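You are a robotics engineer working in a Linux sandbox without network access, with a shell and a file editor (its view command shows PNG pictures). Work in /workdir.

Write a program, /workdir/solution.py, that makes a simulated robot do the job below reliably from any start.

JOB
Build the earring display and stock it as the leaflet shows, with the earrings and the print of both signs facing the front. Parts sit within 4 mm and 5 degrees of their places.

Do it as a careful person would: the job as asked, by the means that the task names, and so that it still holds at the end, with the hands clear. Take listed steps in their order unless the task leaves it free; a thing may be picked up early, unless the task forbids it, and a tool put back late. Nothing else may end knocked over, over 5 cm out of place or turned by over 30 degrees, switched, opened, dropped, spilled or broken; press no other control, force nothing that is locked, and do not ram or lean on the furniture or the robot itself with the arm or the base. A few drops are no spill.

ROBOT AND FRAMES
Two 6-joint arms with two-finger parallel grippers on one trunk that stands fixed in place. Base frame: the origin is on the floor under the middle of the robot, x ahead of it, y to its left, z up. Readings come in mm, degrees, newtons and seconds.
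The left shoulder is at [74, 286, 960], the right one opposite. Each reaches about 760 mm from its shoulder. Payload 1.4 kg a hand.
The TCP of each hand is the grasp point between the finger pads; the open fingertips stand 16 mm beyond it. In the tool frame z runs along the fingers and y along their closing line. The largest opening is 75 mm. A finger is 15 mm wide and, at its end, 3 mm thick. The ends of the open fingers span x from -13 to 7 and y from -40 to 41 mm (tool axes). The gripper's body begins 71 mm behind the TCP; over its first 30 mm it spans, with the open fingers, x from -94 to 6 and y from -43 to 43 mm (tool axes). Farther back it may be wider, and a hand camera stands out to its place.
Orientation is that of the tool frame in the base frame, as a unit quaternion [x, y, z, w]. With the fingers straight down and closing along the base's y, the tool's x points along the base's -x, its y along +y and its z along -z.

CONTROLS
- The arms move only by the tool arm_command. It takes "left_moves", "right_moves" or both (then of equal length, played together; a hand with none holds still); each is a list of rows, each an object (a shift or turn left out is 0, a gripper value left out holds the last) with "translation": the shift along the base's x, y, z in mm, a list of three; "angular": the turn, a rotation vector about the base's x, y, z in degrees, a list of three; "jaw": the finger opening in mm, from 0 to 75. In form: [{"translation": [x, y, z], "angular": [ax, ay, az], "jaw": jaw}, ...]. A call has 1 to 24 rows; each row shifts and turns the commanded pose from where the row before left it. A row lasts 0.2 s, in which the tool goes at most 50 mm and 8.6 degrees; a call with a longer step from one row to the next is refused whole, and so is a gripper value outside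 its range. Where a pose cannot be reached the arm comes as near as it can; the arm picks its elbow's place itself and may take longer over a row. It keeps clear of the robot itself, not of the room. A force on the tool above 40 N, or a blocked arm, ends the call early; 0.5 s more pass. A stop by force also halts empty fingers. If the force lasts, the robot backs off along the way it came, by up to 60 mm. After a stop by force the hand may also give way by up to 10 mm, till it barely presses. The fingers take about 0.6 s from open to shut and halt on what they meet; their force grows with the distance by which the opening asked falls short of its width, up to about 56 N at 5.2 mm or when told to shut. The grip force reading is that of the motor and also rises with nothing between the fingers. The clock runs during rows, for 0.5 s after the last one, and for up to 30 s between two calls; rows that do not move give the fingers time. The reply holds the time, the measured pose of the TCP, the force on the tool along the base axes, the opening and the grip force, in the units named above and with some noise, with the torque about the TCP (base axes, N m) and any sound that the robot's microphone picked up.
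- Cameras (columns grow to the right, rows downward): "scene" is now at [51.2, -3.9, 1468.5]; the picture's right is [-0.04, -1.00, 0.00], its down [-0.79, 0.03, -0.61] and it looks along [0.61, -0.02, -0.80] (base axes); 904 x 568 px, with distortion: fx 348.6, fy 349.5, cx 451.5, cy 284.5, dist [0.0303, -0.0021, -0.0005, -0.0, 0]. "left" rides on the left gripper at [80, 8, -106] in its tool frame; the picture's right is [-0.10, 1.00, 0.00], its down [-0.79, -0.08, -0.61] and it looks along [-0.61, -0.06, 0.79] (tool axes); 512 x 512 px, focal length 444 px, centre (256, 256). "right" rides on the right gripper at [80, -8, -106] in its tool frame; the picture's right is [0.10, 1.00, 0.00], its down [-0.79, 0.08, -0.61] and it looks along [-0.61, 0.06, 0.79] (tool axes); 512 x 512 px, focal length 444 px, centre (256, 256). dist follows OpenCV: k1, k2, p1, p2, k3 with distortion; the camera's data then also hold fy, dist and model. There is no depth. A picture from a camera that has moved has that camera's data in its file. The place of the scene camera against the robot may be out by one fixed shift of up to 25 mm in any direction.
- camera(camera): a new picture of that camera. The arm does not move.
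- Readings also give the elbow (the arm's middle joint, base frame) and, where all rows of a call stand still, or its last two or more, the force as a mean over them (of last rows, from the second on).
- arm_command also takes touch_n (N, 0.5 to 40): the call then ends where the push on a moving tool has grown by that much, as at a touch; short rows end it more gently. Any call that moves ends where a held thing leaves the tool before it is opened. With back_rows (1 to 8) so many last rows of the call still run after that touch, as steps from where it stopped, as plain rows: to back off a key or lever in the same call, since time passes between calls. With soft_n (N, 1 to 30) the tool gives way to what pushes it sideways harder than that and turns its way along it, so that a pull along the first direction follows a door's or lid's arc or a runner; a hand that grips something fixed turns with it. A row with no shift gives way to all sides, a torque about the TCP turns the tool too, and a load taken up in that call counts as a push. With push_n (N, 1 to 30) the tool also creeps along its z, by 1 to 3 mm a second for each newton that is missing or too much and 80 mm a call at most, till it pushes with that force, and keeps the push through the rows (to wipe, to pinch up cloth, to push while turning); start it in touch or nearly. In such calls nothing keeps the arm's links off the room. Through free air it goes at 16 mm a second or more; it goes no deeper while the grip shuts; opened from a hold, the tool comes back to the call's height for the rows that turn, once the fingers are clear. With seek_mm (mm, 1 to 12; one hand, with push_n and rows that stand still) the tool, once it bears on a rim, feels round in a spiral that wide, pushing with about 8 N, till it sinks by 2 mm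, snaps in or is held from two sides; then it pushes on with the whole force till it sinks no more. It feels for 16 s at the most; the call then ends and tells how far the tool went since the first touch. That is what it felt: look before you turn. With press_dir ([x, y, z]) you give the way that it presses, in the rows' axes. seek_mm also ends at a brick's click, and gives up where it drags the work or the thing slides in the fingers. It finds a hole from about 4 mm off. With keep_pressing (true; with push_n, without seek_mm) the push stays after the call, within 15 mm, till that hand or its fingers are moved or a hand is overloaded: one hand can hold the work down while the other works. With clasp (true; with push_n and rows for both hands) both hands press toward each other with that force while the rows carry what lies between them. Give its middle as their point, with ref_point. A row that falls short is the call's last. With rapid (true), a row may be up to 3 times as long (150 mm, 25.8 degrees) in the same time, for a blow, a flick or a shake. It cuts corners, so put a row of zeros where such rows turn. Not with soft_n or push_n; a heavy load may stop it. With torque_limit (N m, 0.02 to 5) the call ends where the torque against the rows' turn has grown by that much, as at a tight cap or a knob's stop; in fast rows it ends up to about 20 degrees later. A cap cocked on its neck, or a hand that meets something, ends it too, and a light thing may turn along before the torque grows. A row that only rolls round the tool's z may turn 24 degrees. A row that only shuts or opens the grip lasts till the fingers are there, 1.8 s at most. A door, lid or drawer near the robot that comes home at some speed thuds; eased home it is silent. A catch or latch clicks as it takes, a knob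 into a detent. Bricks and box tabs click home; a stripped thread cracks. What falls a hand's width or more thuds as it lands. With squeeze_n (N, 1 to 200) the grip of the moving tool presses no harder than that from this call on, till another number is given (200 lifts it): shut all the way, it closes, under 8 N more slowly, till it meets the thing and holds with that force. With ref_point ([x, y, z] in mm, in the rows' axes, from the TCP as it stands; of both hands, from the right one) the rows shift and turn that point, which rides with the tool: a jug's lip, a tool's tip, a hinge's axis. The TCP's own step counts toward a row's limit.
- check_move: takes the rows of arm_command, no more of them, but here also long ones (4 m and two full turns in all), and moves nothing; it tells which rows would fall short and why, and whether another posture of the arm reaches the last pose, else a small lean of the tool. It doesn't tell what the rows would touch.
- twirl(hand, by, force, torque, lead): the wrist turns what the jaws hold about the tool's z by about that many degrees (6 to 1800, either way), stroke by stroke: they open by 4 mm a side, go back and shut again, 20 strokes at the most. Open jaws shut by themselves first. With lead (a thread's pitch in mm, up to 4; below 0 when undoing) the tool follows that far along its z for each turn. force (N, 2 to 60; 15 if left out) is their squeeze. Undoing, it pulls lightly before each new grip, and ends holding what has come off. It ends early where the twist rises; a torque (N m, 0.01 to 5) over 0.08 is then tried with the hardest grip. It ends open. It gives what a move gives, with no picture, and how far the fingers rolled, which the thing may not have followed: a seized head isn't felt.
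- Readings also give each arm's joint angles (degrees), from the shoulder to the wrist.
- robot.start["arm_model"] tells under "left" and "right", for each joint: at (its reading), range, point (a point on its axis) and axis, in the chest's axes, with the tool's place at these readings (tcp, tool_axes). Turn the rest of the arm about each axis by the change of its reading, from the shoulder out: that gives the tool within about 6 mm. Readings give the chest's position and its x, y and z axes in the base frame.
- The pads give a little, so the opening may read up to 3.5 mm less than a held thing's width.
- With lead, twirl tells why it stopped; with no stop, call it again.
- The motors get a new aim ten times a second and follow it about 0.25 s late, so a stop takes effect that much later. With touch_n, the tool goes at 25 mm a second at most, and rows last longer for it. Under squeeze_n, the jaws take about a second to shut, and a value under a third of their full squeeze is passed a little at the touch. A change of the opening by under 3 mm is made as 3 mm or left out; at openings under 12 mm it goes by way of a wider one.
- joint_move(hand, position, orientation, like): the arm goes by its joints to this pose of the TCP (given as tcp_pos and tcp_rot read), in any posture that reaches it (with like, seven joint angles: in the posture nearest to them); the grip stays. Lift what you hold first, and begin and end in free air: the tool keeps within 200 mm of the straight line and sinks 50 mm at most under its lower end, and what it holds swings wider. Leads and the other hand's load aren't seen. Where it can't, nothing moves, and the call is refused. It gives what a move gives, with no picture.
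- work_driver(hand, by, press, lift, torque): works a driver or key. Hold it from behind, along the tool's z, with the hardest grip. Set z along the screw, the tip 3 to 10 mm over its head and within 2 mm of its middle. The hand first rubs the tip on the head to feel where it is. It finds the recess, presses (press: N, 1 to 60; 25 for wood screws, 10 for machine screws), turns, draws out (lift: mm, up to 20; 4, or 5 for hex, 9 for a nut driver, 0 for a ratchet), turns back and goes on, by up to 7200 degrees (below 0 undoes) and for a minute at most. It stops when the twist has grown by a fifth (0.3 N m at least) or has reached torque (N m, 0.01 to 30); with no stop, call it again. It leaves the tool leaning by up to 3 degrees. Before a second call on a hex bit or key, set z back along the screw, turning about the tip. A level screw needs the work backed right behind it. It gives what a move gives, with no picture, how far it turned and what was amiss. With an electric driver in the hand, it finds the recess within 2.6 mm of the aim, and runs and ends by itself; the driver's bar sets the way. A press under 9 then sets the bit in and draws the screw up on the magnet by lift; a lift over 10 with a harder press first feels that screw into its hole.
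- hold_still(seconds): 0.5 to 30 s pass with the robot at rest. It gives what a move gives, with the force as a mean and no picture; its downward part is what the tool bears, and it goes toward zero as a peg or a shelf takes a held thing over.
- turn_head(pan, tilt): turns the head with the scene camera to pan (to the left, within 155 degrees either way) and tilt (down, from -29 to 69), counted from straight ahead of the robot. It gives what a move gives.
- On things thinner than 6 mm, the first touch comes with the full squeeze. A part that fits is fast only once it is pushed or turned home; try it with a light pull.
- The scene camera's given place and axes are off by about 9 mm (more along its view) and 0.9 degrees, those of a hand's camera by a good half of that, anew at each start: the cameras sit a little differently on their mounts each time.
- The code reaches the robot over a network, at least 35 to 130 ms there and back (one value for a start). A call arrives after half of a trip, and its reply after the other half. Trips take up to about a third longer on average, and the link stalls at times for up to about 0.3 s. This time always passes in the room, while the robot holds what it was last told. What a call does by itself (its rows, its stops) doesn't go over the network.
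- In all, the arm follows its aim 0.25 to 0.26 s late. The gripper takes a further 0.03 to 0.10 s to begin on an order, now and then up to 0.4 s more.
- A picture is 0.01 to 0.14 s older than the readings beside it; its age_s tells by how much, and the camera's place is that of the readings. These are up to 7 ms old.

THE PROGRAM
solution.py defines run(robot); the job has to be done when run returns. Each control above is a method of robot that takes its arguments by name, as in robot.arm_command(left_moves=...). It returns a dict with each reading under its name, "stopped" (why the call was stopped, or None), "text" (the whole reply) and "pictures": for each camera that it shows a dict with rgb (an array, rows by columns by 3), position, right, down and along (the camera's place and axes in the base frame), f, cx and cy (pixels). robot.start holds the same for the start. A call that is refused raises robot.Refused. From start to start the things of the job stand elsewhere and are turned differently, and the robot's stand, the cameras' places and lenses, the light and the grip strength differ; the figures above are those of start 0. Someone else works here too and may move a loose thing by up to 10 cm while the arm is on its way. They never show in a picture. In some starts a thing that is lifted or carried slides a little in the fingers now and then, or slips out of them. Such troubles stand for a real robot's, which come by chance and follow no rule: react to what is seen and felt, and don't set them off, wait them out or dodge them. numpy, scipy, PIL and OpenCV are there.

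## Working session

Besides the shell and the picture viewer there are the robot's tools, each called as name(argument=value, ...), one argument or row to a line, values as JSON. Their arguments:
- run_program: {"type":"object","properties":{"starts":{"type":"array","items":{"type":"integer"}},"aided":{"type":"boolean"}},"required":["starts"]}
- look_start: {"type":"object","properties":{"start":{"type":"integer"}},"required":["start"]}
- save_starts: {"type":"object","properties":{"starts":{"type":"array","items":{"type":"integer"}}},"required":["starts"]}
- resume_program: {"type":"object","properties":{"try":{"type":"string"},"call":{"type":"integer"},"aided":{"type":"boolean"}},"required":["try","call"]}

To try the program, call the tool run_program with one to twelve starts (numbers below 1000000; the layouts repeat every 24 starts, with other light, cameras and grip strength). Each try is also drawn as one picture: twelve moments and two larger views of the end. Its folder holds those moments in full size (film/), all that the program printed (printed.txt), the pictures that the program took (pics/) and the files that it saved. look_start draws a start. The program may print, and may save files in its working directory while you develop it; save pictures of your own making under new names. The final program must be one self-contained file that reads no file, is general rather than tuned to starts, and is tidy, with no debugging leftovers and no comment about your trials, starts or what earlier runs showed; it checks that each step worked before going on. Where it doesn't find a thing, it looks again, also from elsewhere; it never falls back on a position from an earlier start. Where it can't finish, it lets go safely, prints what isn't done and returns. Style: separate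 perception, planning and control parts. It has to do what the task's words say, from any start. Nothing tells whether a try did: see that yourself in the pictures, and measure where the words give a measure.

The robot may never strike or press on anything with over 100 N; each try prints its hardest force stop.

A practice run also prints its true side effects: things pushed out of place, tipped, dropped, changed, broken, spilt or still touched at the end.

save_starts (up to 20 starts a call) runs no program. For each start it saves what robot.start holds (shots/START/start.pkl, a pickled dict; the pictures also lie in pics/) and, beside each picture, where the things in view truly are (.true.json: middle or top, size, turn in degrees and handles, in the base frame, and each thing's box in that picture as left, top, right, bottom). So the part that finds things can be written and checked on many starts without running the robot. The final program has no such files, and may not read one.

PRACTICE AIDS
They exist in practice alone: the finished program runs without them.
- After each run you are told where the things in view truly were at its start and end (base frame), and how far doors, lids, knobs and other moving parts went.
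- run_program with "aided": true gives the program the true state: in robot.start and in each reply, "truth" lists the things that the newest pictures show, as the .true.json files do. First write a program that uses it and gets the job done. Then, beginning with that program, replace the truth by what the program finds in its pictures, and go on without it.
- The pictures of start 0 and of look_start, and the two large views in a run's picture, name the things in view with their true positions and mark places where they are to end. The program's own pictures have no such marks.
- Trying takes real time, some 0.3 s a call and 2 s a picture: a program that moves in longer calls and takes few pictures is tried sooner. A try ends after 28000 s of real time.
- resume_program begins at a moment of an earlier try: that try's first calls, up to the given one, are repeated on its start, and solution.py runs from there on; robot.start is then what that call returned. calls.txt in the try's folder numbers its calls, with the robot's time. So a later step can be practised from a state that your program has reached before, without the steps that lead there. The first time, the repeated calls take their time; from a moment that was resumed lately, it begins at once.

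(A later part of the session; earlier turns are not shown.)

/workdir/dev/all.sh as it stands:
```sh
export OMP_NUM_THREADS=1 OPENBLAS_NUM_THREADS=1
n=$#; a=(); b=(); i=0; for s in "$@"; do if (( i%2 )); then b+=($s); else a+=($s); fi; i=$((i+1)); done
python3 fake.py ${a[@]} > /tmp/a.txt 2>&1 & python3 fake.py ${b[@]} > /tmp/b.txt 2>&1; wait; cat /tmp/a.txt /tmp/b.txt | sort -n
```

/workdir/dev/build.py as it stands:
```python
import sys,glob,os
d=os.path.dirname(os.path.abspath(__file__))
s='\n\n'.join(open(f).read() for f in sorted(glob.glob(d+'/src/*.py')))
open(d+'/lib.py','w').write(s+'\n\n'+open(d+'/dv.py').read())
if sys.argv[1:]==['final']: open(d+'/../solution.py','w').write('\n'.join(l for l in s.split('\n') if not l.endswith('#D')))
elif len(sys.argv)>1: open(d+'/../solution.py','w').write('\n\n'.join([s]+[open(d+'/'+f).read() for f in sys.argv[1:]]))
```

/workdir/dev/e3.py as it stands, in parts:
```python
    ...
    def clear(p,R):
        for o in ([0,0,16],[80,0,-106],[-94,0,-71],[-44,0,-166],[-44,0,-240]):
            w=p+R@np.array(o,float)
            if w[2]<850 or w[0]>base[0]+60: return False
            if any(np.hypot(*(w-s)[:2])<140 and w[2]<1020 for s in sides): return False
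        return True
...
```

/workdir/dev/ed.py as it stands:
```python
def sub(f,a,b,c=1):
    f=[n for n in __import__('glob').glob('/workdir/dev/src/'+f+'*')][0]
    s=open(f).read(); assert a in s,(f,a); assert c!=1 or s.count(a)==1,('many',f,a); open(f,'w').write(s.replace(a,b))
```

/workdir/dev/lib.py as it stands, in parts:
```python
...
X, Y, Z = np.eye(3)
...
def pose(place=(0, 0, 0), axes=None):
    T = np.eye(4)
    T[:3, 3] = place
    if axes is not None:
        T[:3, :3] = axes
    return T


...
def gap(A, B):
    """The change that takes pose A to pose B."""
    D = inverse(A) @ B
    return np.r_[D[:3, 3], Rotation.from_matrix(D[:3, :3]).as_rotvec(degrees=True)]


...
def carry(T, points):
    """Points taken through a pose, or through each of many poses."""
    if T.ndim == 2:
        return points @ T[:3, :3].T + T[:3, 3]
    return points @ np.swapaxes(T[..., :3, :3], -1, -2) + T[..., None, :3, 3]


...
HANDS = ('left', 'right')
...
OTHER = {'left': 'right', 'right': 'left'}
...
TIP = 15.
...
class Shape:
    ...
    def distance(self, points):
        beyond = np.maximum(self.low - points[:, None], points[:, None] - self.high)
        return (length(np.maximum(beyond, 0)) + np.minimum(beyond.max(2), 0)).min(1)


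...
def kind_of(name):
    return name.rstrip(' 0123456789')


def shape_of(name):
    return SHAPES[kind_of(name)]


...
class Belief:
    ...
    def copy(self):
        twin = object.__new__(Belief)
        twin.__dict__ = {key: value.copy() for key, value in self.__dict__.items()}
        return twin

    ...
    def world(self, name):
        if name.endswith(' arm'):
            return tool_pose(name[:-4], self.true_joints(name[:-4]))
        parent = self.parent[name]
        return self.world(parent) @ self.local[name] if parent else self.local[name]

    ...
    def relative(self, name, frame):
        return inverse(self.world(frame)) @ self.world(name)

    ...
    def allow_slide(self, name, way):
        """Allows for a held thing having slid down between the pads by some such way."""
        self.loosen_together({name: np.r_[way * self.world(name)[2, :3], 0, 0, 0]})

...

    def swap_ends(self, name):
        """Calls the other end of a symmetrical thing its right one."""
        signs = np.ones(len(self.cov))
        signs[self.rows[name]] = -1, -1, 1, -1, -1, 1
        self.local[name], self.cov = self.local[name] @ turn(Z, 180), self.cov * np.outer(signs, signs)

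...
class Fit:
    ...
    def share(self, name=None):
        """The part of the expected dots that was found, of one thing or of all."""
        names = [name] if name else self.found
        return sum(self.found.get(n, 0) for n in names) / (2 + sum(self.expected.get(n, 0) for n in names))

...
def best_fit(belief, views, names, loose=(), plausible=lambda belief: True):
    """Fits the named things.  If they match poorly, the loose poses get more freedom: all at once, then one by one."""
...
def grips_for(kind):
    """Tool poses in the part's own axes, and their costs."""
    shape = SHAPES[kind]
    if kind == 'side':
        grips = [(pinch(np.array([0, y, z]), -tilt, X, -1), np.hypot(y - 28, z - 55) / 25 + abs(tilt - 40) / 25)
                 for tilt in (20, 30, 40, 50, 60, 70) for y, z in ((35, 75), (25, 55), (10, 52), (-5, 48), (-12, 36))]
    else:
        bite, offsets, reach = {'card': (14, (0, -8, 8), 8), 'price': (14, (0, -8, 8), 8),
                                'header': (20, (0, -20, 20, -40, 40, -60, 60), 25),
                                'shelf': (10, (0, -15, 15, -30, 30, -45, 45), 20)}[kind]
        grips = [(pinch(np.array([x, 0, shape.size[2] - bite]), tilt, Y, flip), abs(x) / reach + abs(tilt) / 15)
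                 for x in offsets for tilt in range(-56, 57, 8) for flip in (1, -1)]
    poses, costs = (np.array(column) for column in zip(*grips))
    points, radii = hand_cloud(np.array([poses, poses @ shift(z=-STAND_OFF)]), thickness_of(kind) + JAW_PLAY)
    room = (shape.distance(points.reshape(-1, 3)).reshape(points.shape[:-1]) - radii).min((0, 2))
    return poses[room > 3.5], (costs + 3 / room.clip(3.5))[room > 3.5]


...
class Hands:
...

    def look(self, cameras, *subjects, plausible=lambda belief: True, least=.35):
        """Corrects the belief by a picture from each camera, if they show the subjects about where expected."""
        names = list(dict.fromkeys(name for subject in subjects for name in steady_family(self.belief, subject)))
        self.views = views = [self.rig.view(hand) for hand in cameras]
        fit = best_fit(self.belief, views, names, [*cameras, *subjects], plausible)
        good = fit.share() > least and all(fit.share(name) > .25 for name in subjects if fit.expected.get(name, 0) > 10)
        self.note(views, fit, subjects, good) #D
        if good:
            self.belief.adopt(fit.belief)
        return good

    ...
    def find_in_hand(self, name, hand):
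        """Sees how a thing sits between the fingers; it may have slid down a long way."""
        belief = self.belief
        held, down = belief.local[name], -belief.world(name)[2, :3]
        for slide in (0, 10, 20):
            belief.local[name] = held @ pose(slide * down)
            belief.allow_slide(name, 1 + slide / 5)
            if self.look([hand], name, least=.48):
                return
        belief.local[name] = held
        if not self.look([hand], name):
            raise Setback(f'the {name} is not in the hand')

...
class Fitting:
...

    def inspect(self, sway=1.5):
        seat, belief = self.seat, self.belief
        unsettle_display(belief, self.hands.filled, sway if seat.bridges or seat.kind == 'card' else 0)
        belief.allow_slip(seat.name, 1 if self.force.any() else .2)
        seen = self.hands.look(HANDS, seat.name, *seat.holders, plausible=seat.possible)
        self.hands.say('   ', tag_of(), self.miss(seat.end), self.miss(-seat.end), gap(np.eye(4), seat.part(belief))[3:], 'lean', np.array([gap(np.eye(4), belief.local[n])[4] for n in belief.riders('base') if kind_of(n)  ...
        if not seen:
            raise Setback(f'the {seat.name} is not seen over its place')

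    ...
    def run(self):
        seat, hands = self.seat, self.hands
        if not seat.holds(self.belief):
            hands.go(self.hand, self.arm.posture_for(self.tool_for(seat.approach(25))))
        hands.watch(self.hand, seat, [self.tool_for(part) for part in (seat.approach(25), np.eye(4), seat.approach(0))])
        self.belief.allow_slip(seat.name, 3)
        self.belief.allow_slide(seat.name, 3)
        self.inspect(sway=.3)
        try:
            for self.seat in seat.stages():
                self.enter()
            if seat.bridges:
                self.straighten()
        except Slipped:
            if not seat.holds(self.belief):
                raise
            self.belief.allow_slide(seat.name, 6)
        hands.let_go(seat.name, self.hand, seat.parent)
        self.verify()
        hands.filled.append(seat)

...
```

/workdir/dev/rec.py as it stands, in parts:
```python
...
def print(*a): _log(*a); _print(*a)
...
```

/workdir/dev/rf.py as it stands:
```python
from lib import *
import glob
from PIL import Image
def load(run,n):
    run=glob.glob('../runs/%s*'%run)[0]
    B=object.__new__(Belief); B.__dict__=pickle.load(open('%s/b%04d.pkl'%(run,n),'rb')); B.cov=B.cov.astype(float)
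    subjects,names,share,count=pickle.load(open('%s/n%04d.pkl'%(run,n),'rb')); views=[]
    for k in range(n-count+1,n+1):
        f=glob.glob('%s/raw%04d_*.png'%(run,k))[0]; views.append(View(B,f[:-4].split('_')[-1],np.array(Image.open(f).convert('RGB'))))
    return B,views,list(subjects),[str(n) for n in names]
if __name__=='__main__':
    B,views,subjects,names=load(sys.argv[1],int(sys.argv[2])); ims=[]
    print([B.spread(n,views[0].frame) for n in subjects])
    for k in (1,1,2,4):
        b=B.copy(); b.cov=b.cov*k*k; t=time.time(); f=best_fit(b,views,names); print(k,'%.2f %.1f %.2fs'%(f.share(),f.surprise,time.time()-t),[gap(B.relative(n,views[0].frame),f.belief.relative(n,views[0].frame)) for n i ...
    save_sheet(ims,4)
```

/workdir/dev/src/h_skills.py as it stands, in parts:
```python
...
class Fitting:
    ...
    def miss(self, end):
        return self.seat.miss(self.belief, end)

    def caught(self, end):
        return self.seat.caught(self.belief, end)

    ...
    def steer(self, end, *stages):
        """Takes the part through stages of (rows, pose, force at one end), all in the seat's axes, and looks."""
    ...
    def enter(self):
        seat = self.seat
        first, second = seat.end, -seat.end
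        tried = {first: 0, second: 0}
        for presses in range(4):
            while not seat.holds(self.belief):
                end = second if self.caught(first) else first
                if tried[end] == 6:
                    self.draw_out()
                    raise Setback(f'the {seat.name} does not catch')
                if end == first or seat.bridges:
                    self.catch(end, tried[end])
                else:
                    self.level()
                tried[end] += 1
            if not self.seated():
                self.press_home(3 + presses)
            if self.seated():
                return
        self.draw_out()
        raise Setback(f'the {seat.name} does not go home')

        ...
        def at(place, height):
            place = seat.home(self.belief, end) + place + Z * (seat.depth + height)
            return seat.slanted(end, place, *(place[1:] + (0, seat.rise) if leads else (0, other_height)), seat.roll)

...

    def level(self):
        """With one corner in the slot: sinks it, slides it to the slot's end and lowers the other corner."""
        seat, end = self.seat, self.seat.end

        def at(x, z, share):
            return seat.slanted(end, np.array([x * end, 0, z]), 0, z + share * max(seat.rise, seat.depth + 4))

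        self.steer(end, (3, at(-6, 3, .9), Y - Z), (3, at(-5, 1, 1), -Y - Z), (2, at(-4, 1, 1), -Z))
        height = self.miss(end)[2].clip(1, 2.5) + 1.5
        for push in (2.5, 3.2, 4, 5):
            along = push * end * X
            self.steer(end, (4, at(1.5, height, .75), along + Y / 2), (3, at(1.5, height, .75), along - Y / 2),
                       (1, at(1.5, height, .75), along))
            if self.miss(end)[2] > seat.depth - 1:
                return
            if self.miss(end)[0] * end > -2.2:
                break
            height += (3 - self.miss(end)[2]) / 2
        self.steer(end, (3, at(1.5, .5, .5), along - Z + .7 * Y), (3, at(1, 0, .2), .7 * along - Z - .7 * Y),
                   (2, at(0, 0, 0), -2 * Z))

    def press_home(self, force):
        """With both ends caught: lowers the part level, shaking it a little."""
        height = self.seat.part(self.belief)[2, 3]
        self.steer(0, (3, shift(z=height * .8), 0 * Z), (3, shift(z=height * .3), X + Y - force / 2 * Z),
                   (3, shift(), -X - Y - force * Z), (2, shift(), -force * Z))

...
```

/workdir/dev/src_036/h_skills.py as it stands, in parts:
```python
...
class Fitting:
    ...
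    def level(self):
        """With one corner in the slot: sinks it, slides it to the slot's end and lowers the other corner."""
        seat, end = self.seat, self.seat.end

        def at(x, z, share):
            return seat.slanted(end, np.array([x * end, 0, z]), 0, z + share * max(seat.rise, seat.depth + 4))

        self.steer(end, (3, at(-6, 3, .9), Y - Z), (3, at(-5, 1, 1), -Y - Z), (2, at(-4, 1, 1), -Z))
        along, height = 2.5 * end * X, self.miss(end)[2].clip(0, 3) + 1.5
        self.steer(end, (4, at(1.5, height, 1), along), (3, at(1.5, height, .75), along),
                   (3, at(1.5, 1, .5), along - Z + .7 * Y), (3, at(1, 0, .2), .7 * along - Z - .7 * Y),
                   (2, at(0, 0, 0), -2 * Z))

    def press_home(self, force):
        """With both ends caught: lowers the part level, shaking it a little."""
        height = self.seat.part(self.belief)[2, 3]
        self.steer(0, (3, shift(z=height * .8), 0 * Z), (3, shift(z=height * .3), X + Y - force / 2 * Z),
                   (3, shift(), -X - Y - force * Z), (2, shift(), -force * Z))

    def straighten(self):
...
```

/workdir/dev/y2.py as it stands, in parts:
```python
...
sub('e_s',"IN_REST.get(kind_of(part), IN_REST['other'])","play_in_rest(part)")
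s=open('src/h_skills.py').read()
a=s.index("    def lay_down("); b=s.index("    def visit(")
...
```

```bash
cd /workdir/dev; python3 - <<'E'
from ed import sub
sub('f_p','''for tilt in (20, 30, 40, 50, 60, 70) for y, z in ((35, 75), (25, 55), (10, 52), (-5, 48), (-12, 36))]''',
'''for tilt in (20, 30, 40, 50, 60, 65, 70)
                 for y, z in ((35, 75), (25, 55), (10, 52), (-5, 48), (-12, 36), (-16, 49))]''')
s=open('src/h_skills.py').read()
i=s.index("        height = self.miss(end)[2].clip(1, 2.5) + 1.5"); j=s.index("    def press_home")
s=s[:i]+'''        along, height = 2.5 * end * X, self.miss(end)[2].clip(0, 3) + 1.5
        slide = [(4, at(1.5, height, 1), along), (3, at(1.5, height, .75), along)]
        # If that has failed before, the corner is pushed on until it is seen at the slot's end.
        for effort in (1, 1.3, 1.7) if attempt else ():
            if self.caught(end) and self.miss(end)[0] * end < -2.2:
                self.steer(end, *[(4, at(1.5, height + 1, .75), effort * along + way * Y / 2) for way in (1, -1)])
                slide = []
        self.steer(end, *slide, (3, at(1.5, 1, .5), along - Z + .7 * Y), (3, at(1, 0, .2), .7 * along - Z - .7 * Y),
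                   (2, at(0, 0, 0), -2 * Z))

'''+s[j:]
s=s.replace("def level(self):","def level(self, attempt):").replace("self.level()","self.level(tried[end])")
open('src/h_skills.py','w').write(s)
E
python3 build.py dv.py rec.py; cat > r6.py <<'E'
from rf import *
out=[]
for run in sys.argv[1:]:
  for f in sorted(glob.glob('../runs/%s/n0*.pkl'%run)):
    n=int(f[-8:-4]); subjects,names,share,count=pickle.load(open(f,'rb'))
    if count!=2 or n%2: continue
    B,views,subjects,names=load(run,n); name=subjects[0]
    if B.parent[name] not in HANDS: continue
    fit=best_fit(B,views,names,[*HANDS,*subjects]); 
    if not hasattr(fit,'spots'): continue
    r=[]
    for cam in (B.parent[name],OTHER[B.parent[name]]):
        v=fit.spots.vote*(fit.spots.owner==name)*(fit.spots.camera==cam); r+=[v@fit.trust/(1+v.sum()),v.sum()]
    print(run,n,name.replace(' ',''),*np.round(r,2),flush=True)
E
export OMP_NUM_THREADS=1 OPENBLAS_NUM_THREADS=1; (timeout 500 python3 r6.py 036_start40 037_start24 035_start36 > /tmp/a.txt &  timeout 500 python3 r6.py 036_start56 035_start38 035_start47 036_start24 > /tmp/b.txt; wait); cat /tmp/a.txt /tmp/b.txt | python3 -c "
import sys,numpy as np
R=[l.split() for l in sys.stdin]
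for k in ('side','shelf','card','price','header'):
    A=np.array([[float(x) for x in r[3:]] for r in R if r[2].startswith(k)]); print(k,len(A),[np.percentile(A[:,i],[2,10,50]).round(2).tolist() for i in range(4)])
for r in R:
    if float(r[5])<.33 or float(r[3])<.33: print(*r)
"
```

```text
side 42 [[0.52, 0.54, 0.62], [18.3, 19.91, 33.55], [0.65, 0.7, 0.78], [47.32, 62.79, 96.36]]
shelf 95 [[0.68, 0.72, 0.81], [69.97, 75.22, 76.64], [0.7, 0.74, 0.8], [84.32, 88.13, 113.71]]
card 130 [[0.28, 0.51, 0.75], [2.16, 8.7, 16.26], [0.18, 0.36, 0.74], [19.57, 22.48, 32.13]]
price 11 [[0.61, 0.62, 0.77], [9.97, 11.32, 13.48], [0.65, 0.72, 0.82], [20.51, 22.72, 26.12]]
header 22 [[0.43, 0.44, 0.72], [10.0, 10.1, 13.86], [0.68, 0.71, 0.84], [44.37, 50.94, 65.61]]
036_start40 480 card1 0.0 0.0 0.78 27.66
037_start24 552 card4 0.77 16.94 0.19 24.09
037_start24 564 card4 0.79 17.0 0.22 37.91
037_start24 574 card4 0.81 18.94 0.16 36.37
037_start24 586 card4 0.55 14.48 0.2 38.14
037_start24 596 card4 0.74 14.94 0.12 30.15
037_start24 602 card4 0.51 15.49 0.2 41.87
037_start24 618 card4 0.46 17.49 0.27 43.06
037_start24 624 card4 0.44 17.69 0.17 32.72
037_start24 638 card4 0.31 26.45 0.28 33.94
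037_start24 648 card4 0.25 24.97 0.32 46.34
037_start24 654 card4 0.1 20.97 0.21 38.16
```

```bash
cd /workdir/runs; for d in 02[6-9]* 03*; do grep -E '^[0-9]+ held' $d/say.txt | python3 -c "
import sys,numpy as np
for l in sys.stdin:
    n,_,o,v=l.split(); v=[float(x) for x in v.strip('[]').split(',')]
    if max(map(abs,v[:3]))>3.3: print('$d',n,o,v)"; done; grep -l 'left the tool' 0[23]*/printed.txt
```

```text
026_start5 135 5.50 [-12.5, -0.0, -7.0, -0.1, 0.5, -0.1]
026_start5 174 5.50 [-0.0, 0.1, -4.5, 0.4, 0.6, 0.1]
026_start5 215 36.10 [-1.2, -0.0, -12.2, -0.2, 0.2, 0.2]
027_start26 703 4.00 [-6.7, -0.1, 2.1, 0.2, -0.0, 0.0]
027_start32 649 4.20 [-4.3, 0.0, -0.2, -0.1, -1.3, -0.0]
027_start5 528 1.10 [4.4, 0.6, -7.2, 0.3, 1.4, 0.9]
028_start27 256 5.40 [-3.7, -0.0, -2.0, -0.0, -1.5, 0.1]
028_start31 40 35.20 [4.1, -0.1, -1.9, 0.0, 0.1, 0.1]
028_start50 697 4.00 [-1.2, 0.1, -4.2, -0.2, 2.4, -0.1]
029_start52 689 4.20 [-3.5, 0.7, 3.7, 0.5, -4.0, 0.3]
030_start52 105 5.60 [4.1, 0.0, 0.4, 0.1, 0.8, 0.1]
030_start52 424 1.10 [4.1, 1.0, 0.4, -0.1, -0.8, 1.5]
030_start52 665 3.90 [1.7, 0.2, 3.4, 0.5, -5.3, 0.6]
031_start33 360 1.00 [8.6, 0.5, -1.9, 0.2, 0.7, 0.5]
035_start38 603 0.90 [1.9, 1.1, -3.5, -0.1, -0.5, 1.2]
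036_start24 147 5.50 [9.8, -0.0, 2.5, 0.0, 0.9, -0.0]
036_start24 191 5.50 [-5.7, -0.0, -1.6, -0.0, -0.3, -0.0]
036_start40 231 5.40 [-4.9, -0.1, 5.9, -0.4, -1.6, -0.4]
036_start40 713 1.00 [-3.5, 0.0, 0.2, 0.0, -0.9, -0.0]
037_start24 460 0.90 [3.3, 0.7, -5.5, -0.5, -0.6, 1.0]
037_start24 546 0.90 [10.0, 0.6, -20.9, -0.3, 5.0, 0.6]
037_start24 548 0.90 [11.6, 0.6, -23.8, -0.3, 4.0, 0.6]
024_start13/printed.txt
026_start2/printed.txt
026_start5/printed.txt
027_start26/printed.txt
027_start5/printed.txt
035_start38/printed.txt
```

```bash
cd /workdir/dev; python3 - <<'E'
from ed import sub
sub('d_v','''            self.found[name], self.expected[name] = votes @ trust, votes.sum()
''','''            self.found[name], self.expected[name] = votes @ trust, votes.sum()
            # A hand's own camera sees what it holds edge-on, and cannot outvote the other one.
            afar = votes * (spots.camera != belief.parent[name])
            if afar.sum() > 10:
                self.found[name] = min(self.found[name], afar @ trust * votes.sum() / afar.sum())
''')
sub('d_v','''        if not plausible(fit.belief):
            fit.found.clear()''','''        if not (plausible(fit.belief) and all(fit.belief.within_fingers(name) for name in names)):
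            fit.found.clear()''')
sub('c_b','''    def true_joints(self, hand):''','''    def within_fingers(self, name):
        """A thing that is in a hand has to reach up to its fingertips."""
        hand = self.parent[name]
        return hand not in HANDS or shape_of(name).distance(carry(self.relative(hand, name), TIP * Z[None]))[0] < 2

    def true_joints(self, hand):''')
sub('h_s','''            self.find_in_hand(name, hand)
''','''            if kind_of(name) in ('side', 'shelf'):
                self.find_in_hand(name, hand)
''')
sub('h_s','''"""Sees how a thing sits between the fingers; it may have slid down a long way."""''','''"""Sees how a large part sits between the fingers; it may have slid down a long way."""''')
E
python3 build.py dv.py rec.py; cat > r7.py <<'E'
from rf import *
import re
for run in sys.argv[1:]:
  for l in open('../runs/%s/say.txt'%run):
    if ' high ' not in l: continue
    n=int(l.split()[0]); B,views,subjects,names=load(run,n); name=subjects[0]
    if kind_of(name) in('side','shelf'): continue
    ref=best_fit(B,views,names,[*HANDS,*subjects]); out=[]
    for up in (6,12):
        b=B.copy(); b.local[name]=b.local[name]@pose(up*b.world(name)[2,:3])
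        fit=best_fit(b,views,names,[*HANDS,*subjects]); out+=[round(fit.share(name),2),gap(ref.belief.local[name],fit.belief.local[name])[[0,2,4]].round(1)]
    print(run,n,name,'%.2f'%ref.share(name),gap(B.local[name],ref.belief.local[name])[[0,2,4]].round(1),*out,flush=True)
E
export OMP_NUM_THREADS=1 OPENBLAS_NUM_THREADS=1; (timeout 500 python3 r7.py 036_start40 037_start24  > /tmp/a.txt &  timeout 500 python3 r7.py 036_start56 035_start38  > /tmp/b.txt; wait); cat /tmp/a.txt /tmp/b.txt
```

```text
036_start40 433 card 2 0.73 [-0.4 -1.  -0.4] 0.73 [0.2 0.2 0.3] 0.72 [-0.1  0.2  0.3]
036_start40 468 card 1 0.82 [-0.9 -0.6  0.2] 0.81 [ 0.  0. -0.] 0.82 [-0.1  0.1 -0.3]
036_start40 507 card 3 0.79 [0.  0.2 0.1] 0.79 [0.3 0.8 0.1] 0.8 [0.5 1.3 0.3]
036_start40 571 card 6 0.74 [-0.6 -2.8 -0.4] 0.75 [-0.  -0.1 -0.1] 0.75 [-0.  -0.1 -0. ]
036_start40 612 card 6 0.76 [-0.  -0.4  0.2] 0.76 [ 0.1 -0.1 -0.1] 0.76 [ 0.1 -0.1 -0.1]
036_start40 648 card 4 0.81 [ 0.  -0.3 -0.2] 0.81 [0. 0. 0.] 0.81 [-0.1 -0.   0. ]
036_start40 681 card 5 0.81 [ 0.1 -0.3 -0.2] 0.79 [0.2 0.2 0. ] 0.81 [-0.1 -0.2 -0.1]
036_start40 725 price 0.78 [-0.2 -0.4  0.5] 0.79 [ 0.   0.1 -0.5] 0.79 [-0.  -0.  -0.5]
036_start40 764 header 0.85 [ 0.7 -0.6 -0.3] 0.84 [-0.2  0.3  0.1] 0.85 [-0.1  2.7 -0. ]
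037_start24 373 card 2 0.77 [ 0.8 -1.4 -1.6] 0.77 [0.  0.1 0. ] 0.72 [0.4 0.8 0.3]
037_start24 421 card 1 0.71 [ 0.2 -0.1 -0.5] 0.72 [-0.1 -0.  -0.1] 0.66 [-0.2  0.3  1.1]
037_start24 466 card 3 0.68 [ 5.4  6.6 -0.1] 0.82 [-2.2  0.3  0.5] 0.68 [0.1 0.8 0.2]
037_start24 512 card 6 0.73 [-0.5 -1.2 -0.3] 0.55 [ 3.1 14.5 -3.5] 0.63 [ 9.   0.7 -2.1]
037_start24 552 card 4 0.00 [ 2.1  4.8 -0.2] 0.0 [-4.   2.9  2.9] 0.36 [-11.7  20.8   3.5]
037_start24 574 card 4 0.00 [ 3.4  2.3 -1.7] 0.0 [-2.2  9.5  0.1] 0.46 [-7.2 28.6 -4.5]
037_start24 596 card 4 0.00 [ 1.3 -1.2 -0.8] 0.19 [ 5.  12.3 -4.6] 0.2 [ 4.8 11.1 -6.2]
037_start24 635 card 4 0.00 [1.  0.9 0.4] 0.31 [  8.5   8.5 -11.2] 0.31 [  8.1   8.1 -11.1]
037_start24 648 card 4 0.00 [ 6.6  0.8 -2.9] 0.0 [-9.6  4.7  4.2] 0.0 [-8.2 13.6  2.9]
036_start56 333 card 2 0.47 [ 0.3 -0.3 -1.1] 0.47 [ 0.1  0.1 -0.1] 0.47 [ 0.4 -0.1  0.4]
036_start56 366 card 1 0.72 [ 0.5 -0.  -0.8] 0.68 [-0.6  0.3 -0.2] 0.82 [0.9 1.1 0.7]
036_start56 401 card 3 0.68 [0.1 0.6 0.2] 0.67 [ 0.2 -0.1 -0.1] 0.67 [ 0.1 -0.1 -0.1]
036_start56 458 card 6 0.62 [-0.4 -1.1 -0.2] 0.61 [-0.   0.2  0.1] 0.62 [-0.   0.2  0.1]
036_start56 499 card 6 0.75 [ 0.  -0.2  0.3] 0.75 [-0.  0.  0.] 0.75 [-0.   0.1 -0.1]
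036_start56 536 card 4 0.72 [ 0.2 -0.3 -0.4] 0.71 [-0.  0.  0.] 0.71 [-0.1  0.1  0.1]
036_start56 582 card 5 0.75 [-0.3  0.   0.3] 0.75 [-0.5 -0.2  0.2] 0.75 [ 0. -0. -0.]
036_start56 619 price 0.68 [0.3 0.9 0.2] 0.74 [0.1 0.3 0.1] 0.74 [0.  0.2 0.1]
036_start56 652 header 0.67 [ 0.5 -0.  -0.4] 0.67 [ 0.4  0.7 -0.2] 0.66 [-0.2  4.9  0.4]
035_start38 369 card 2 0.66 [-0.4 -0.2 -0. ] 0.68 [-1.2 -1.2  0. ] 0.69 [-0.8 -1.1  0. ]
035_start38 406 card 1 0.85 [-0.4 -0.7 -0. ] 0.87 [0. 0. 0.] 0.87 [-0.3 -0.2  0.3]
035_start38 438 card 3 0.77 [ 1.  -2.9 -0.9] 0.73 [-0.2 -1.  -0.5] 0.76 [ 0.1  0.2 -0.1]
035_start38 482 card 6 0.71 [-0.2 -0.6 -0. ] 0.65 [-0.3 13.7  0. ] 0.65 [-0.  14.1 -0.1]
035_start38 520 card 4 0.84 [-0.4 -0.4  0. ] 0.84 [-0.  0.  0.] 0.85 [-0.  -0.1  0. ]
035_start38 608 card 5 0.70 [5.4 1.6 0.5] 0.7 [ 0.3  0.2 -0. ] 0.69 [ 0.4  0.  -0. ]
035_start38 640 price 0.82 [ 0.2  0.2 -0. ] 0.82 [0.  0.1 0. ] 0.78 [ 1.  -0.1  0.5]
035_start38 692 header 0.71 [-0.3  1.3  0.2] 0.71 [0.  0.2 0. ] 0.71 [0.3 0.2 0.1]
```

```bash
cd /workdir/dev; cat > r7.py <<'E'
from rf import *
import re
def slid(B,name,way):
    b=B.copy(); b.local[name]=b.local[name]@pose(-way*b.world(name)[2,:3]); return b
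for run in sys.argv[1:]:
  for l in open('../runs/%s/say.txt'%run):
    if ' high ' not in l: continue
    n=int(l.split()[0]); B,views,subjects,names=load(run,n); name=subjects[0]
    if kind_of(name) not in('card','price') or (run=='037_start24' and n>540): continue
    ref=best_fit(B,views,names,[*HANDS,*subjects]); out=[]
    for way in (-12,-6,-4,0,4,8,14):
        fit=best_fit(slid(B,name,way),views,names,[*HANDS,*subjects]); d=gap(ref.belief.local[name],fit.belief.local[name])
        out+=['%d:%.2f%s'%(way,fit.share(name),'(%d,%d)'%(d[0],d[2]) if abs(d[[0,2]]).max()>2.5 else '')]
    print(run,n,name,*out,flush=True)
E
export OMP_NUM_THREADS=1 OPENBLAS_NUM_THREADS=1; (timeout 560 python3 r7.py 036_start40 037_start24 035_start36 > /tmp/a.txt &  timeout 560 python3 r7.py 036_start56 035_start38 035_start47 > /tmp/b.txt; wait); cat /tmp/a.txt /tmp/b.txt | grep '('; cat /tmp/a.txt /tmp/b.txt | wc -l
```

```text
036_start40 507 card 3 -12:0.70(0,14) -6:0.80 -4:0.80 0:0.79 4:0.79 8:0.67(0,-6) 14:0.78
036_start40 612 card 6 -12:0.76 -6:0.75 -4:0.50(1,5) 0:0.76 4:0.76 8:0.75 14:0.33(-12,-15)
037_start24 512 card 6 -12:0.71 -6:0.74 -4:0.72 0:0.69 4:0.61(5,0) 8:0.59(5,0) 14:0.53(4,-8)
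035_start38 369 card 2 -12:0.68 -6:0.68(3,0) -4:0.61(2,4) 0:0.68(3,1) 4:0.68(3,0) 8:0.68(2,0) 14:0.69(3,1)
035_start38 482 card 6 -12:0.65(0,13) -6:0.71 -4:0.71 0:0.71 4:0.71 8:0.71 14:0.71
035_start38 608 card 5 -12:0.70 -6:0.63 -4:0.65 0:0.69 4:0.70 8:0.69 14:0.00(0,-16)
035_start47 407 card 3 -12:0.68(0,10) -6:0.80 -4:0.80 0:0.80 4:0.78 8:0.79 14:0.79
39
```

```bash
cd /workdir/dev; python3 - <<'E'
from ed import sub
sub('c_b','''    def swap_ends(self, name):''','''    def slid(self, name, way):
        """The belief as it would be with a held thing lower down between the pads."""
        twin = self.copy()
        twin.local[name] = self.local[name] @ pose(-way * self.world(name)[2, :3])
        return twin

    def swap_ends(self, name):''')
sub('h_s','''    def look(self, cameras, *subjects, plausible=lambda belief: True, least=.35):
        """Corrects the belief by a picture from each camera, if they show the subjects about where expected."""''',
'''    def look(self, cameras, *subjects, plausible=lambda belief: True, least=.35, guesses=()):
        """Corrects the belief by a picture from each camera, if they show the subjects about where expected.

        With several guesses to start from, the one that ends up matching best is taken.
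        """''')
sub('h_s','''        fit = best_fit(self.belief, views, names, [*cameras, *subjects], plausible)
''','''        fit = max((best_fit(guess, views, names, [*cameras, *subjects], plausible) for guess in guesses or [self.belief]),
                  key=lambda fit: fit.share() + fit.share(subjects[0]))
''')
sub('h_s','''        belief = self.belief
        held, down = belief.local[name], -belief.world(name)[2, :3]
        for slide in (0, 10, 20):
            belief.local[name] = held @ pose(slide * down)
            belief.allow_slide(name, 1 + slide / 5)
            if self.look([hand], name, least=.48):
                return
        belief.local[name] = held
''','''        for slide in (0, 10, 20):
            self.belief.allow_slide(name, 1 + slide / 5)
            if self.look([hand], name, least=.48, guesses=[self.belief.slid(name, slide)]):
                return
''')
sub('h_s','''    def inspect(self, sway=1.5):''','''    def inspect(self, sway=1.5, slides=(0,)):''')
sub('h_s','''        seen = self.hands.look(HANDS, seat.name, *seat.holders, plausible=seat.possible)
''','''        seen = self.hands.look(HANDS, seat.name, *seat.holders, plausible=seat.possible,
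                               guesses=[belief.slid(seat.name, way) for way in slides])
''')
sub('h_s','''        self.inspect(sway=.3)''','''        self.inspect(sway=.3, slides=(0, 6, 12, -8))''')
sub('h_s','''        fit = max((best_fit(guess, views, names, [*cameras, *subjects], plausible) for guess in guesses or [self.belief]),
                  key=lambda fit: fit.share() + fit.share(subjects[0]))
''','''        fits = [best_fit(guess, views, names, [*cameras, *subjects], plausible) for guess in guesses or [self.belief]]
        fit = max(fits, key=lambda fit: fit.share() + fit.share(subjects[0]))
''')
E
python3 build.py dv.py rec.py; awk 'length>120 && !/#D/' src/*.py; grep -B6 -A3 'shelf 2 is not where' ../runs/037_start24/say.txt | cut -c1-170; DX=0,0 bash all.sh 17 2
```

```text
248     catch24 [-0.8,-0.1,1.4] [-0.8,-0.8,2.8] [-4.1,-0.5,-0.2] lean [-2.5,-1.9]
251     press_home [-0.4,0.1,0.2] [-0.6,-0.1,0.2] [-0.1,-0.,-0.1] lean [-3.2,-2.8]
254     straighten [-0.4,0.3,0.3] [-0.4,0.1,0.2] [-0.6,0.,-0.1] lean [-0.2,0.2]
259     DONE [-0.7,0.7,0.1] [-0.6,0.7,-0.2] [0.3,0.1,0.] -0.19 T[392,-4,786]/-92/0
259 INSTALL shelf 2 left 4.40 -1 [-4.1,0.,18.1] [0.3,0.,-1.]
263   look 0.31 s3.3 shelf 2=0.31/98 BAD
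Trying again: the shelf 2 is not where it was.
   search shelf 2 0.84 [536. 350.  74.]
267 INSTALL shelf 2 left 4.50 -1 [-4.1,0.,18.1] [0.3,0.,-1.]
275 close 64.00 [2.,-1.,-0.5,0.,0.4,0.1]
2 [430  35 -93] PARK RIMl41 RIMl18 RIMl21 si:l4 si:l4 sh:l7 sh:l4 sh:l5 ca:r6 ca:r6 ca:r4 Dca:r1 STAGE ca:r3 ca:l3 ca:r3 ca:r4 pr:r3 he:r8 PUSHr11 Sca:l2 Sca:l2 Sca:l2 Sca:l2 Sca:l2 Sca:l2 t65
17 [430 -10 -90] PARK RIMl47 si:l6 si:l5 sh:l4 sh:l5 sh:l6 ca:r5 ca:r5 ca:r4 ca:r7 ca:r3 Dca:r1 ca:r3 pr:r3 he:r8 PUSHr13 Sca:l2 Sca:r2 Sca:r2 Sca:r2 Sca:l2 Sca:l2 t61
```

run_program(
  starts=[41,25,30,34,35],
  aided=true,
)

```text
start 41: the program ran to its end; ended at 600 s after 346 calls; force stops 0; side effects: none; picture: runs/038_start41/film.png
truly, at the start (base frame, mm): display base middle [644.0, 19.0, 750.0], turned -173.0 degrees; stepped side middle [771.0, 293.0, 851.0], turned -85.0 degrees; stepped side middle [779.0, 213.0, 851.0], turned -85.0 degrees; display shelf middle [429.0, 273.0, 746.0], turned 82.0 degrees; display shelf middle [544.0, 294.0, 746.0], turned -95.0 degrees; display shelf middle [439.0, -33.0, 746.0], turned 111.0 degrees; pink earring card middle [499.0, -290.0, 774.0], turned -88.0 degrees; teal earring card middle [425.0, -206.0, 774.0], turned -88.0 degrees; white earring card middle [502.0, -377.0, 774.0], turned -88.0 degrees; pink earring card middle [432.0, -380.0, 774.0], turned -88.0 degrees; teal earring card middle [495.0, -203.0, 774.0], turned -88.0 degrees; white earring card middle [429.0, -293.0, 774.0], turned -88.0 degrees; header sign middle [640.0, -284.0, 766.0], turned -88.0 degrees; price sign middle [570.0, -287.0, 765.0], turned -88.0 degrees; candle lid middle [500.0, 535.0, 748.0], turned -90.0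 degrees; floor fan vanes middle [537.0, -666.0, 990.0], turned to 0.0 degrees (shut 0.0, open 180.0)
truly, at the end (base frame, mm): display base middle [432.0, -2.0, 750.0], turned -102.0 degrees; stepped side middle [466.0, 78.0, 855.0], turned -102.0 degrees; stepped side middle [432.0, -89.0, 855.0], turned -101.0 degrees; display shelf middle [429.0, 273.0, 746.0], turned 82.0 degrees; display shelf middle [398.0, 5.0, 786.0], turned -102.0 degrees; display shelf middle [439.0, -3.0, 828.0], turned 79.0 degrees; pink earring card middle [499.0, -290.0, 774.0], turned -88.0 degrees; teal earring card middle [425.0, -206.0, 774.0], turned -88.0 degrees; white earring card middle [502.0, -377.0, 774.0], turned -88.0 degrees; pink earring card middle [432.0, -380.0, 774.0], turned -88.0 degrees; teal earring card middle [495.0, -203.0, 774.0], turned -88.0 degrees; white earring card middle [429.0, -293.0, 774.0], turned -88.0 degrees; header sign middle [640.0, -284.0, 766.0], turned -88.0 degrees; price sign middle [570.0, -287.0, 765.0], turned -88.0 degrees; card rest middle [535.0, -289.0, 749.0], turned -88.0 degrees; candle lid middle [500.0, 535.0, 748.0], turned -90.0 degrees
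truly, parts that move: floor fan vanes turns from 0 (shut) to 180 (open) degrees: 0 at the start, 0 to 0 on the way, 0 at the end
Trying again: the left camera does not find the base.
Trying again: the base has slipped out of the hand.
Trying again: no place to put the shelf 1 aside.
Trying again: no place to put the shelf 1 aside.
Trying again: no place to put the shelf 1 aside.
Trying again: no place to put the shelf 1 aside.
Giving up: no place to put the shelf 1 aside.  Not done: shelf 1, card 1, card 2, card 3, card 4, card 5, card 6, price, header, card rest, upright cards.

start 25: the program ran to its end; ended at 152 s after 44 calls; force stops 0; side effects: none; picture: runs/038_start25/film.png
truly, at the start (base frame, mm): display base middle [640.0, -36.0, 750.0], turned -109.0 degrees; stepped side middle [654.0, 284.0, 851.0], turned -70.0 degrees; stepped side middle [681.0, 209.0, 851.0], turned -70.0 degrees; display shelf middle [441.0, 259.0, 746.0], turned -92.0 degrees; display shelf middle [513.0, 332.0, 746.0], turned 84.0 degrees; display shelf middle [423.0, -11.0, 746.0], turned -82.0 degrees; pink earring card middle [541.0, -329.0, 774.0], turned -88.0 degrees; teal earring card middle [469.0, -244.0, 774.0], turned -88.0 degrees; white earring card middle [544.0, -416.0, 774.0], turned -88.0 degrees; pink earring card middle [474.0, -418.0, 774.0], turned -88.0 degrees; teal earring card middle [539.0, -242.0, 774.0], turned -88.0 degrees; white earring card middle [471.0, -331.0, 774.0], turned -88.0 degrees; header sign middle [683.0, -325.0, 766.0], turned -88.0 degrees; price sign middle [613.0, -327.0, 765.0], turned -88.0 degrees; candle lid middle [500.0, 485.0, 748.0], turned -90.0 degrees; floor fan vanes middle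 [537.0, -716.0, 990.0], turned to 0.0 degrees (shut 0.0, open 180.0)
truly, at the end (base frame, mm): display base middle [640.0, -36.0, 750.0], turned -109.0 degrees; stepped side middle [654.0, 284.0, 851.0], turned -70.0 degrees; stepped side middle [681.0, 209.0, 851.0], turned -70.0 degrees; display shelf middle [441.0, 259.0, 746.0], turned -92.0 degrees; display shelf middle [513.0, 332.0, 746.0], turned 84.0 degrees; display shelf middle [423.0, -11.0, 746.0], turned -82.0 degrees; pink earring card middle [541.0, -329.0, 774.0], turned -88.0 degrees; teal earring card middle [469.0, -244.0, 774.0], turned -88.0 degrees; white earring card middle [544.0, -416.0, 774.0], turned -88.0 degrees; pink earring card middle [474.0, -418.0, 774.0], turned -88.0 degrees; teal earring card middle [539.0, -242.0, 774.0], turned -88.0 degrees; white earring card middle [471.0, -331.0, 774.0], turned -88.0 degrees; header sign middle [683.0, -325.0, 766.0], turned -88.0 degrees; price sign middle [613.0, -327.0, 765.0], turned -88.0 degrees; candle lid middle [500.0, 485.0, 748.0], turned -90.0 degrees; candle lid middle [500.0, 570.0, 748.0], turned -90.0 degrees
truly, parts that move: floor fan vanes turns from 0 (shut) to 180 (open) degrees: 0 at the start, 0 to 0 on the way, 0 at the end
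Trying again: no place to put the shelf 2 aside.
Trying again: no place to put the shelf 2 aside.
Trying again: no place to put the shelf 2 aside.
Trying again: no place to put the shelf 2 aside.
Trying again: no place to put the shelf 2 aside.
Trying again: no place to put the shelf 2 aside.
Trying again: no place to put the shelf 2 aside.
Trying again: no place to put the shelf 2 aside.
Trying again: no place to put the shelf 2 aside.
Trying again: no place to put the shelf 2 aside.
Trying again: no place to put the shelf 2 aside.
Giving up: no place to put the shelf 2 aside.  Not done: base, side 1, side 2, shelf 1, shelf 2, shelf 3, card 1, card 2, card 3, card 4, card 5, card 6, price, header, card rest, upright cards.

start 30: the program ran to its end; ended at 1505 s after 1010 calls; force stops 0; side effects: none; picture: runs/038_start30/film.png
truly, at the start (base frame, mm): display base middle [577.0, -61.0, 750.0], turned -94.0 degrees; stepped side middle [661.0, 235.0, 851.0], turned -108.0 degrees; stepped side middle [635.0, 159.0, 851.0], turned -108.0 degrees; display shelf middle [371.0, 299.0, 746.0], turned 87.0 degrees; display shelf middle [475.0, 239.0, 746.0], turned -74.0 degrees; display shelf middle [360.0, 9.0, 746.0], turned -89.0 degrees; pink earring card middle [513.0, -340.0, 774.0], turned -88.0 degrees; teal earring card middle [441.0, -255.0, 774.0], turned -88.0 degrees; white earring card middle [516.0, -427.0, 774.0], turned -88.0 degrees; pink earring card middle [446.0, -429.0, 774.0], turned -88.0 degrees; teal earring card middle [511.0, -253.0, 774.0], turned -88.0 degrees; white earring card middle [443.0, -342.0, 774.0], turned -88.0 degrees; header sign middle [655.0, -336.0, 766.0], turned -88.0 degrees; price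 sign middle [585.0, -338.0, 765.0], turned -88.0 degrees; floor fan vanes middle [487.0, -716.0, 990.0], turned to 0.0 degrees (shut 0.0, open 180.0); card rest middle [550.0, -339.0, 749.0], turned -88.0 degrees
truly, at the end (base frame, mm): display base middle [384.0, -39.0, 750.0], turned -91.0 degrees; stepped side middle [403.0, 45.0, 855.0], turned -91.0 degrees; stepped side middle [398.0, -125.0, 855.0], turned -91.0 degrees; display shelf middle [433.0, -41.0, 870.0], turned -91.0 degrees; display shelf middle [391.0, -40.0, 828.0], turned -92.0 degrees; display shelf middle [348.0, -39.0, 786.0], turned 88.0 degrees; pink earring card middle [346.0, -2.0, 813.0], turned -92.0 degrees; teal earring card middle [432.0, -4.0, 897.0], turned -91.0 degrees; white earring card middle [389.0, -4.0, 855.0], turned -92.0 degrees; pink earring card middle [388.0, -76.0, 855.0], turned -92.0 degrees; teal earring card middle [345.0, -76.0, 813.0], turned -92.0 degrees; white earring card middle [429.0, -78.0, 897.0], turned -91.0 degrees; header sign middle [462.0, -42.0, 958.0], turned -91.0 degrees; price sign middle [304.0, -37.0, 769.0], turned -92.0 degrees; candle lid middle [450.0, 485.0, 748.0], turned -90.0 degrees; candle lid middle [450.0, 570.0, 748.0], turned -90.0 degrees
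truly, parts that move: floor fan vanes turns from 0 (shut) to 180 (open) degrees: 0 at the start, 0 to 0 on the way, 0 at the end

start 34: the program ran to its end; ended at 399 s after 280 calls; force stops 0; side effects: none; picture: runs/038_start34/film.png
truly, at the start (base frame, mm): display base middle [549.0, 95.0, 750.0], turned -82.0 degrees; stepped side middle [666.0, 392.0, 851.0], turned -104.0 degrees; stepped side middle [647.0, 315.0, 851.0], turned -104.0 degrees; display shelf middle [394.0, 329.0, 746.0], turned -92.0 degrees; display shelf middle [455.0, 407.0, 746.0], turned -93.0 degrees; display shelf middle [380.0, 85.0, 746.0], turned -92.0 degrees; pink earring card middle [497.0, -190.0, 774.0], turned -89.0 degrees; teal earring card middle [425.0, -105.0, 774.0], turned -89.0 degrees; white earring card middle [499.0, -277.0, 774.0], turned -89.0 degrees; pink earring card middle [429.0, -279.0, 774.0], turned -89.0 degrees; teal earring card middle [495.0, -104.0, 774.0], turned -89.0 degrees; white earring card middle [427.0, -192.0, 774.0], turned -89.0 degrees; header sign middle [638.0, -187.0, 766.0], turned -89.0 degrees; price sign middle [568.0, -189.0, 765.0], turned -89.0 degrees; floor fan vanes middle [487.0, -566.0, 990.0], turned to 0.0 degrees (shut 0.0, open 180.0); card rest middle [533.0, -190.0, 749.0], turned -89.0 degrees
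truly, at the end (base frame, mm): display base middle [373.0, 79.0, 750.0], turned -90.0 degrees; stepped side middle [391.0, 164.0, 855.0], turned -90.0 degrees; stepped side middle [390.0, -6.0, 855.0], turned -90.0 degrees; display shelf middle [363.0, 378.0, 746.0], turned -93.0 degrees; display shelf middle [360.0, 391.0, 758.0], turned -79.0 degrees; display shelf middle [338.0, 79.0, 786.0], turned -91.0 degrees; pink earring card middle [497.0, -190.0, 774.0], turned -89.0 degrees; teal earring card middle [425.0, -105.0, 774.0], turned -89.0 degrees; white earring card middle [499.0, -277.0, 774.0], turned -89.0 degrees; pink earring card middle [429.0, -279.0, 774.0], turned -89.0 degrees; teal earring card middle [495.0, -104.0, 774.0], turned -89.0 degrees; white earring card middle [427.0, -192.0, 774.0], turned -89.0 degrees; header sign middle [638.0, -187.0, 766.0], turned -89.0 degrees; price sign middle [568.0, -189.0, 765.0], turned -89.0 degrees; floor fan vanes middle [487.0, -566.0, 990.0], turned to 0.0 degrees (shut 0.0, open 180.0); candle lid middle [450.0, 635.0, 748.0], turned -90.0 degrees
truly, parts that move: floor fan vanes turns from 0 (shut) to 180 (open) degrees: 0 at the start, 0 to 0 on the way, 0 at the end
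Trying again: stopped in row 8 (left hand): the held thing left the tool; the commanded pose is now the measured one.
The shelf 3 has slipped out of the hand.
Trying again: not found: shelf 3.
Trying again: not found: shelf 3.
Trying again: not found: shelf 3.
Giving up: not found: shelf 3.  Not done: shelf 2, shelf 3, card 1, card 2, card 3, card 4, card 5, card 6, price, header, card rest, upright cards.

start 35: the program ran to its end; ended at 2836 s after 1938 calls; force stops 0; side effects: none; picture: runs/038_start35/film.png
truly, at the start (base frame, mm): display base middle [609.0, -53.0, 750.0], turned -82.0 degrees; stepped side middle [698.0, 221.0, 851.0], turned -89.0 degrees; stepped side middle [701.0, 141.0, 851.0], turned -89.0 degrees; display shelf middle [387.0, 233.0, 746.0], turned -97.0 degrees; display shelf middle [544.0, 257.0, 746.0], turned -81.0 degrees; display shelf middle [409.0, -29.0, 746.0], turned -72.0 degrees; pink earring card middle [529.0, -336.0, 774.0], turned -87.0 degrees; teal earring card middle [455.0, -253.0, 774.0], turned -87.0 degrees; white earring card middle [534.0, -423.0, 774.0], turned -87.0 degrees; pink earring card middle [464.0, -426.0, 774.0], turned -87.0 degrees; teal earring card middle [524.0, -249.0, 774.0], turned -87.0 degrees; white earring card middle [459.0, -339.0, 774.0], turned -87.0 degrees; header sign middle [670.0, -328.0, 766.0], turned -87.0 degrees; price sign middle [600.0, -332.0, 765.0], turned -87.0 degrees; floor fan vanes middle [487.0, -716.0, 990.0], turned to 0.0 degrees (shut 0.0, open 180.0)
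truly, at the end (base frame, mm): display base middle [402.0, -24.0, 750.0], turned -92.0 degrees; stepped side middle [420.0, 60.0, 855.0], turned -91.0 degrees; stepped side middle [416.0, -110.0, 855.0], turned -91.0 degrees; display shelf middle [450.0, -25.0, 870.0], turned -91.0 degrees; display shelf middle [366.0, -23.0, 786.0], turned -92.0 degrees; display shelf middle [408.0, -24.0, 828.0], turned 88.0 degrees; pink earring card middle [365.0, 13.0, 813.0], turned -92.0 degrees; teal earring card middle [449.0, 13.0, 897.0], turned -91.0 degrees; white earring card middle [407.0, 13.0, 855.0], turned -92.0 degrees; pink earring card middle [404.0, -62.0, 855.0], turned -92.0 degrees; teal earring card middle [364.0, -61.0, 813.0], turned -92.0 degrees; white earring card middle [447.0, -63.0, 897.0], turned -91.0 degrees; header sign middle [480.0, -27.0, 958.0], turned -91.0 degrees; price sign middle [322.0, -22.0, 769.0], turned -92.0 degrees; candle lid middle [450.0, 485.0, 748.0], turned -90.0 degrees; candle lid middle [450.0, 570.0, 748.0], turned -90.0 degrees
truly, parts that move: floor fan vanes turns from 0 (shut) to 180 (open) degrees: 0 at the start, 0 to 0 on the way, 0 at the end
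Trying again: stopped in row 3 (left hand): the held thing left the tool; the commanded pose is now the measured one.
Trying again: stopped in row 3 (left hand): the held thing left the tool; the commanded pose is now the measured one.
```

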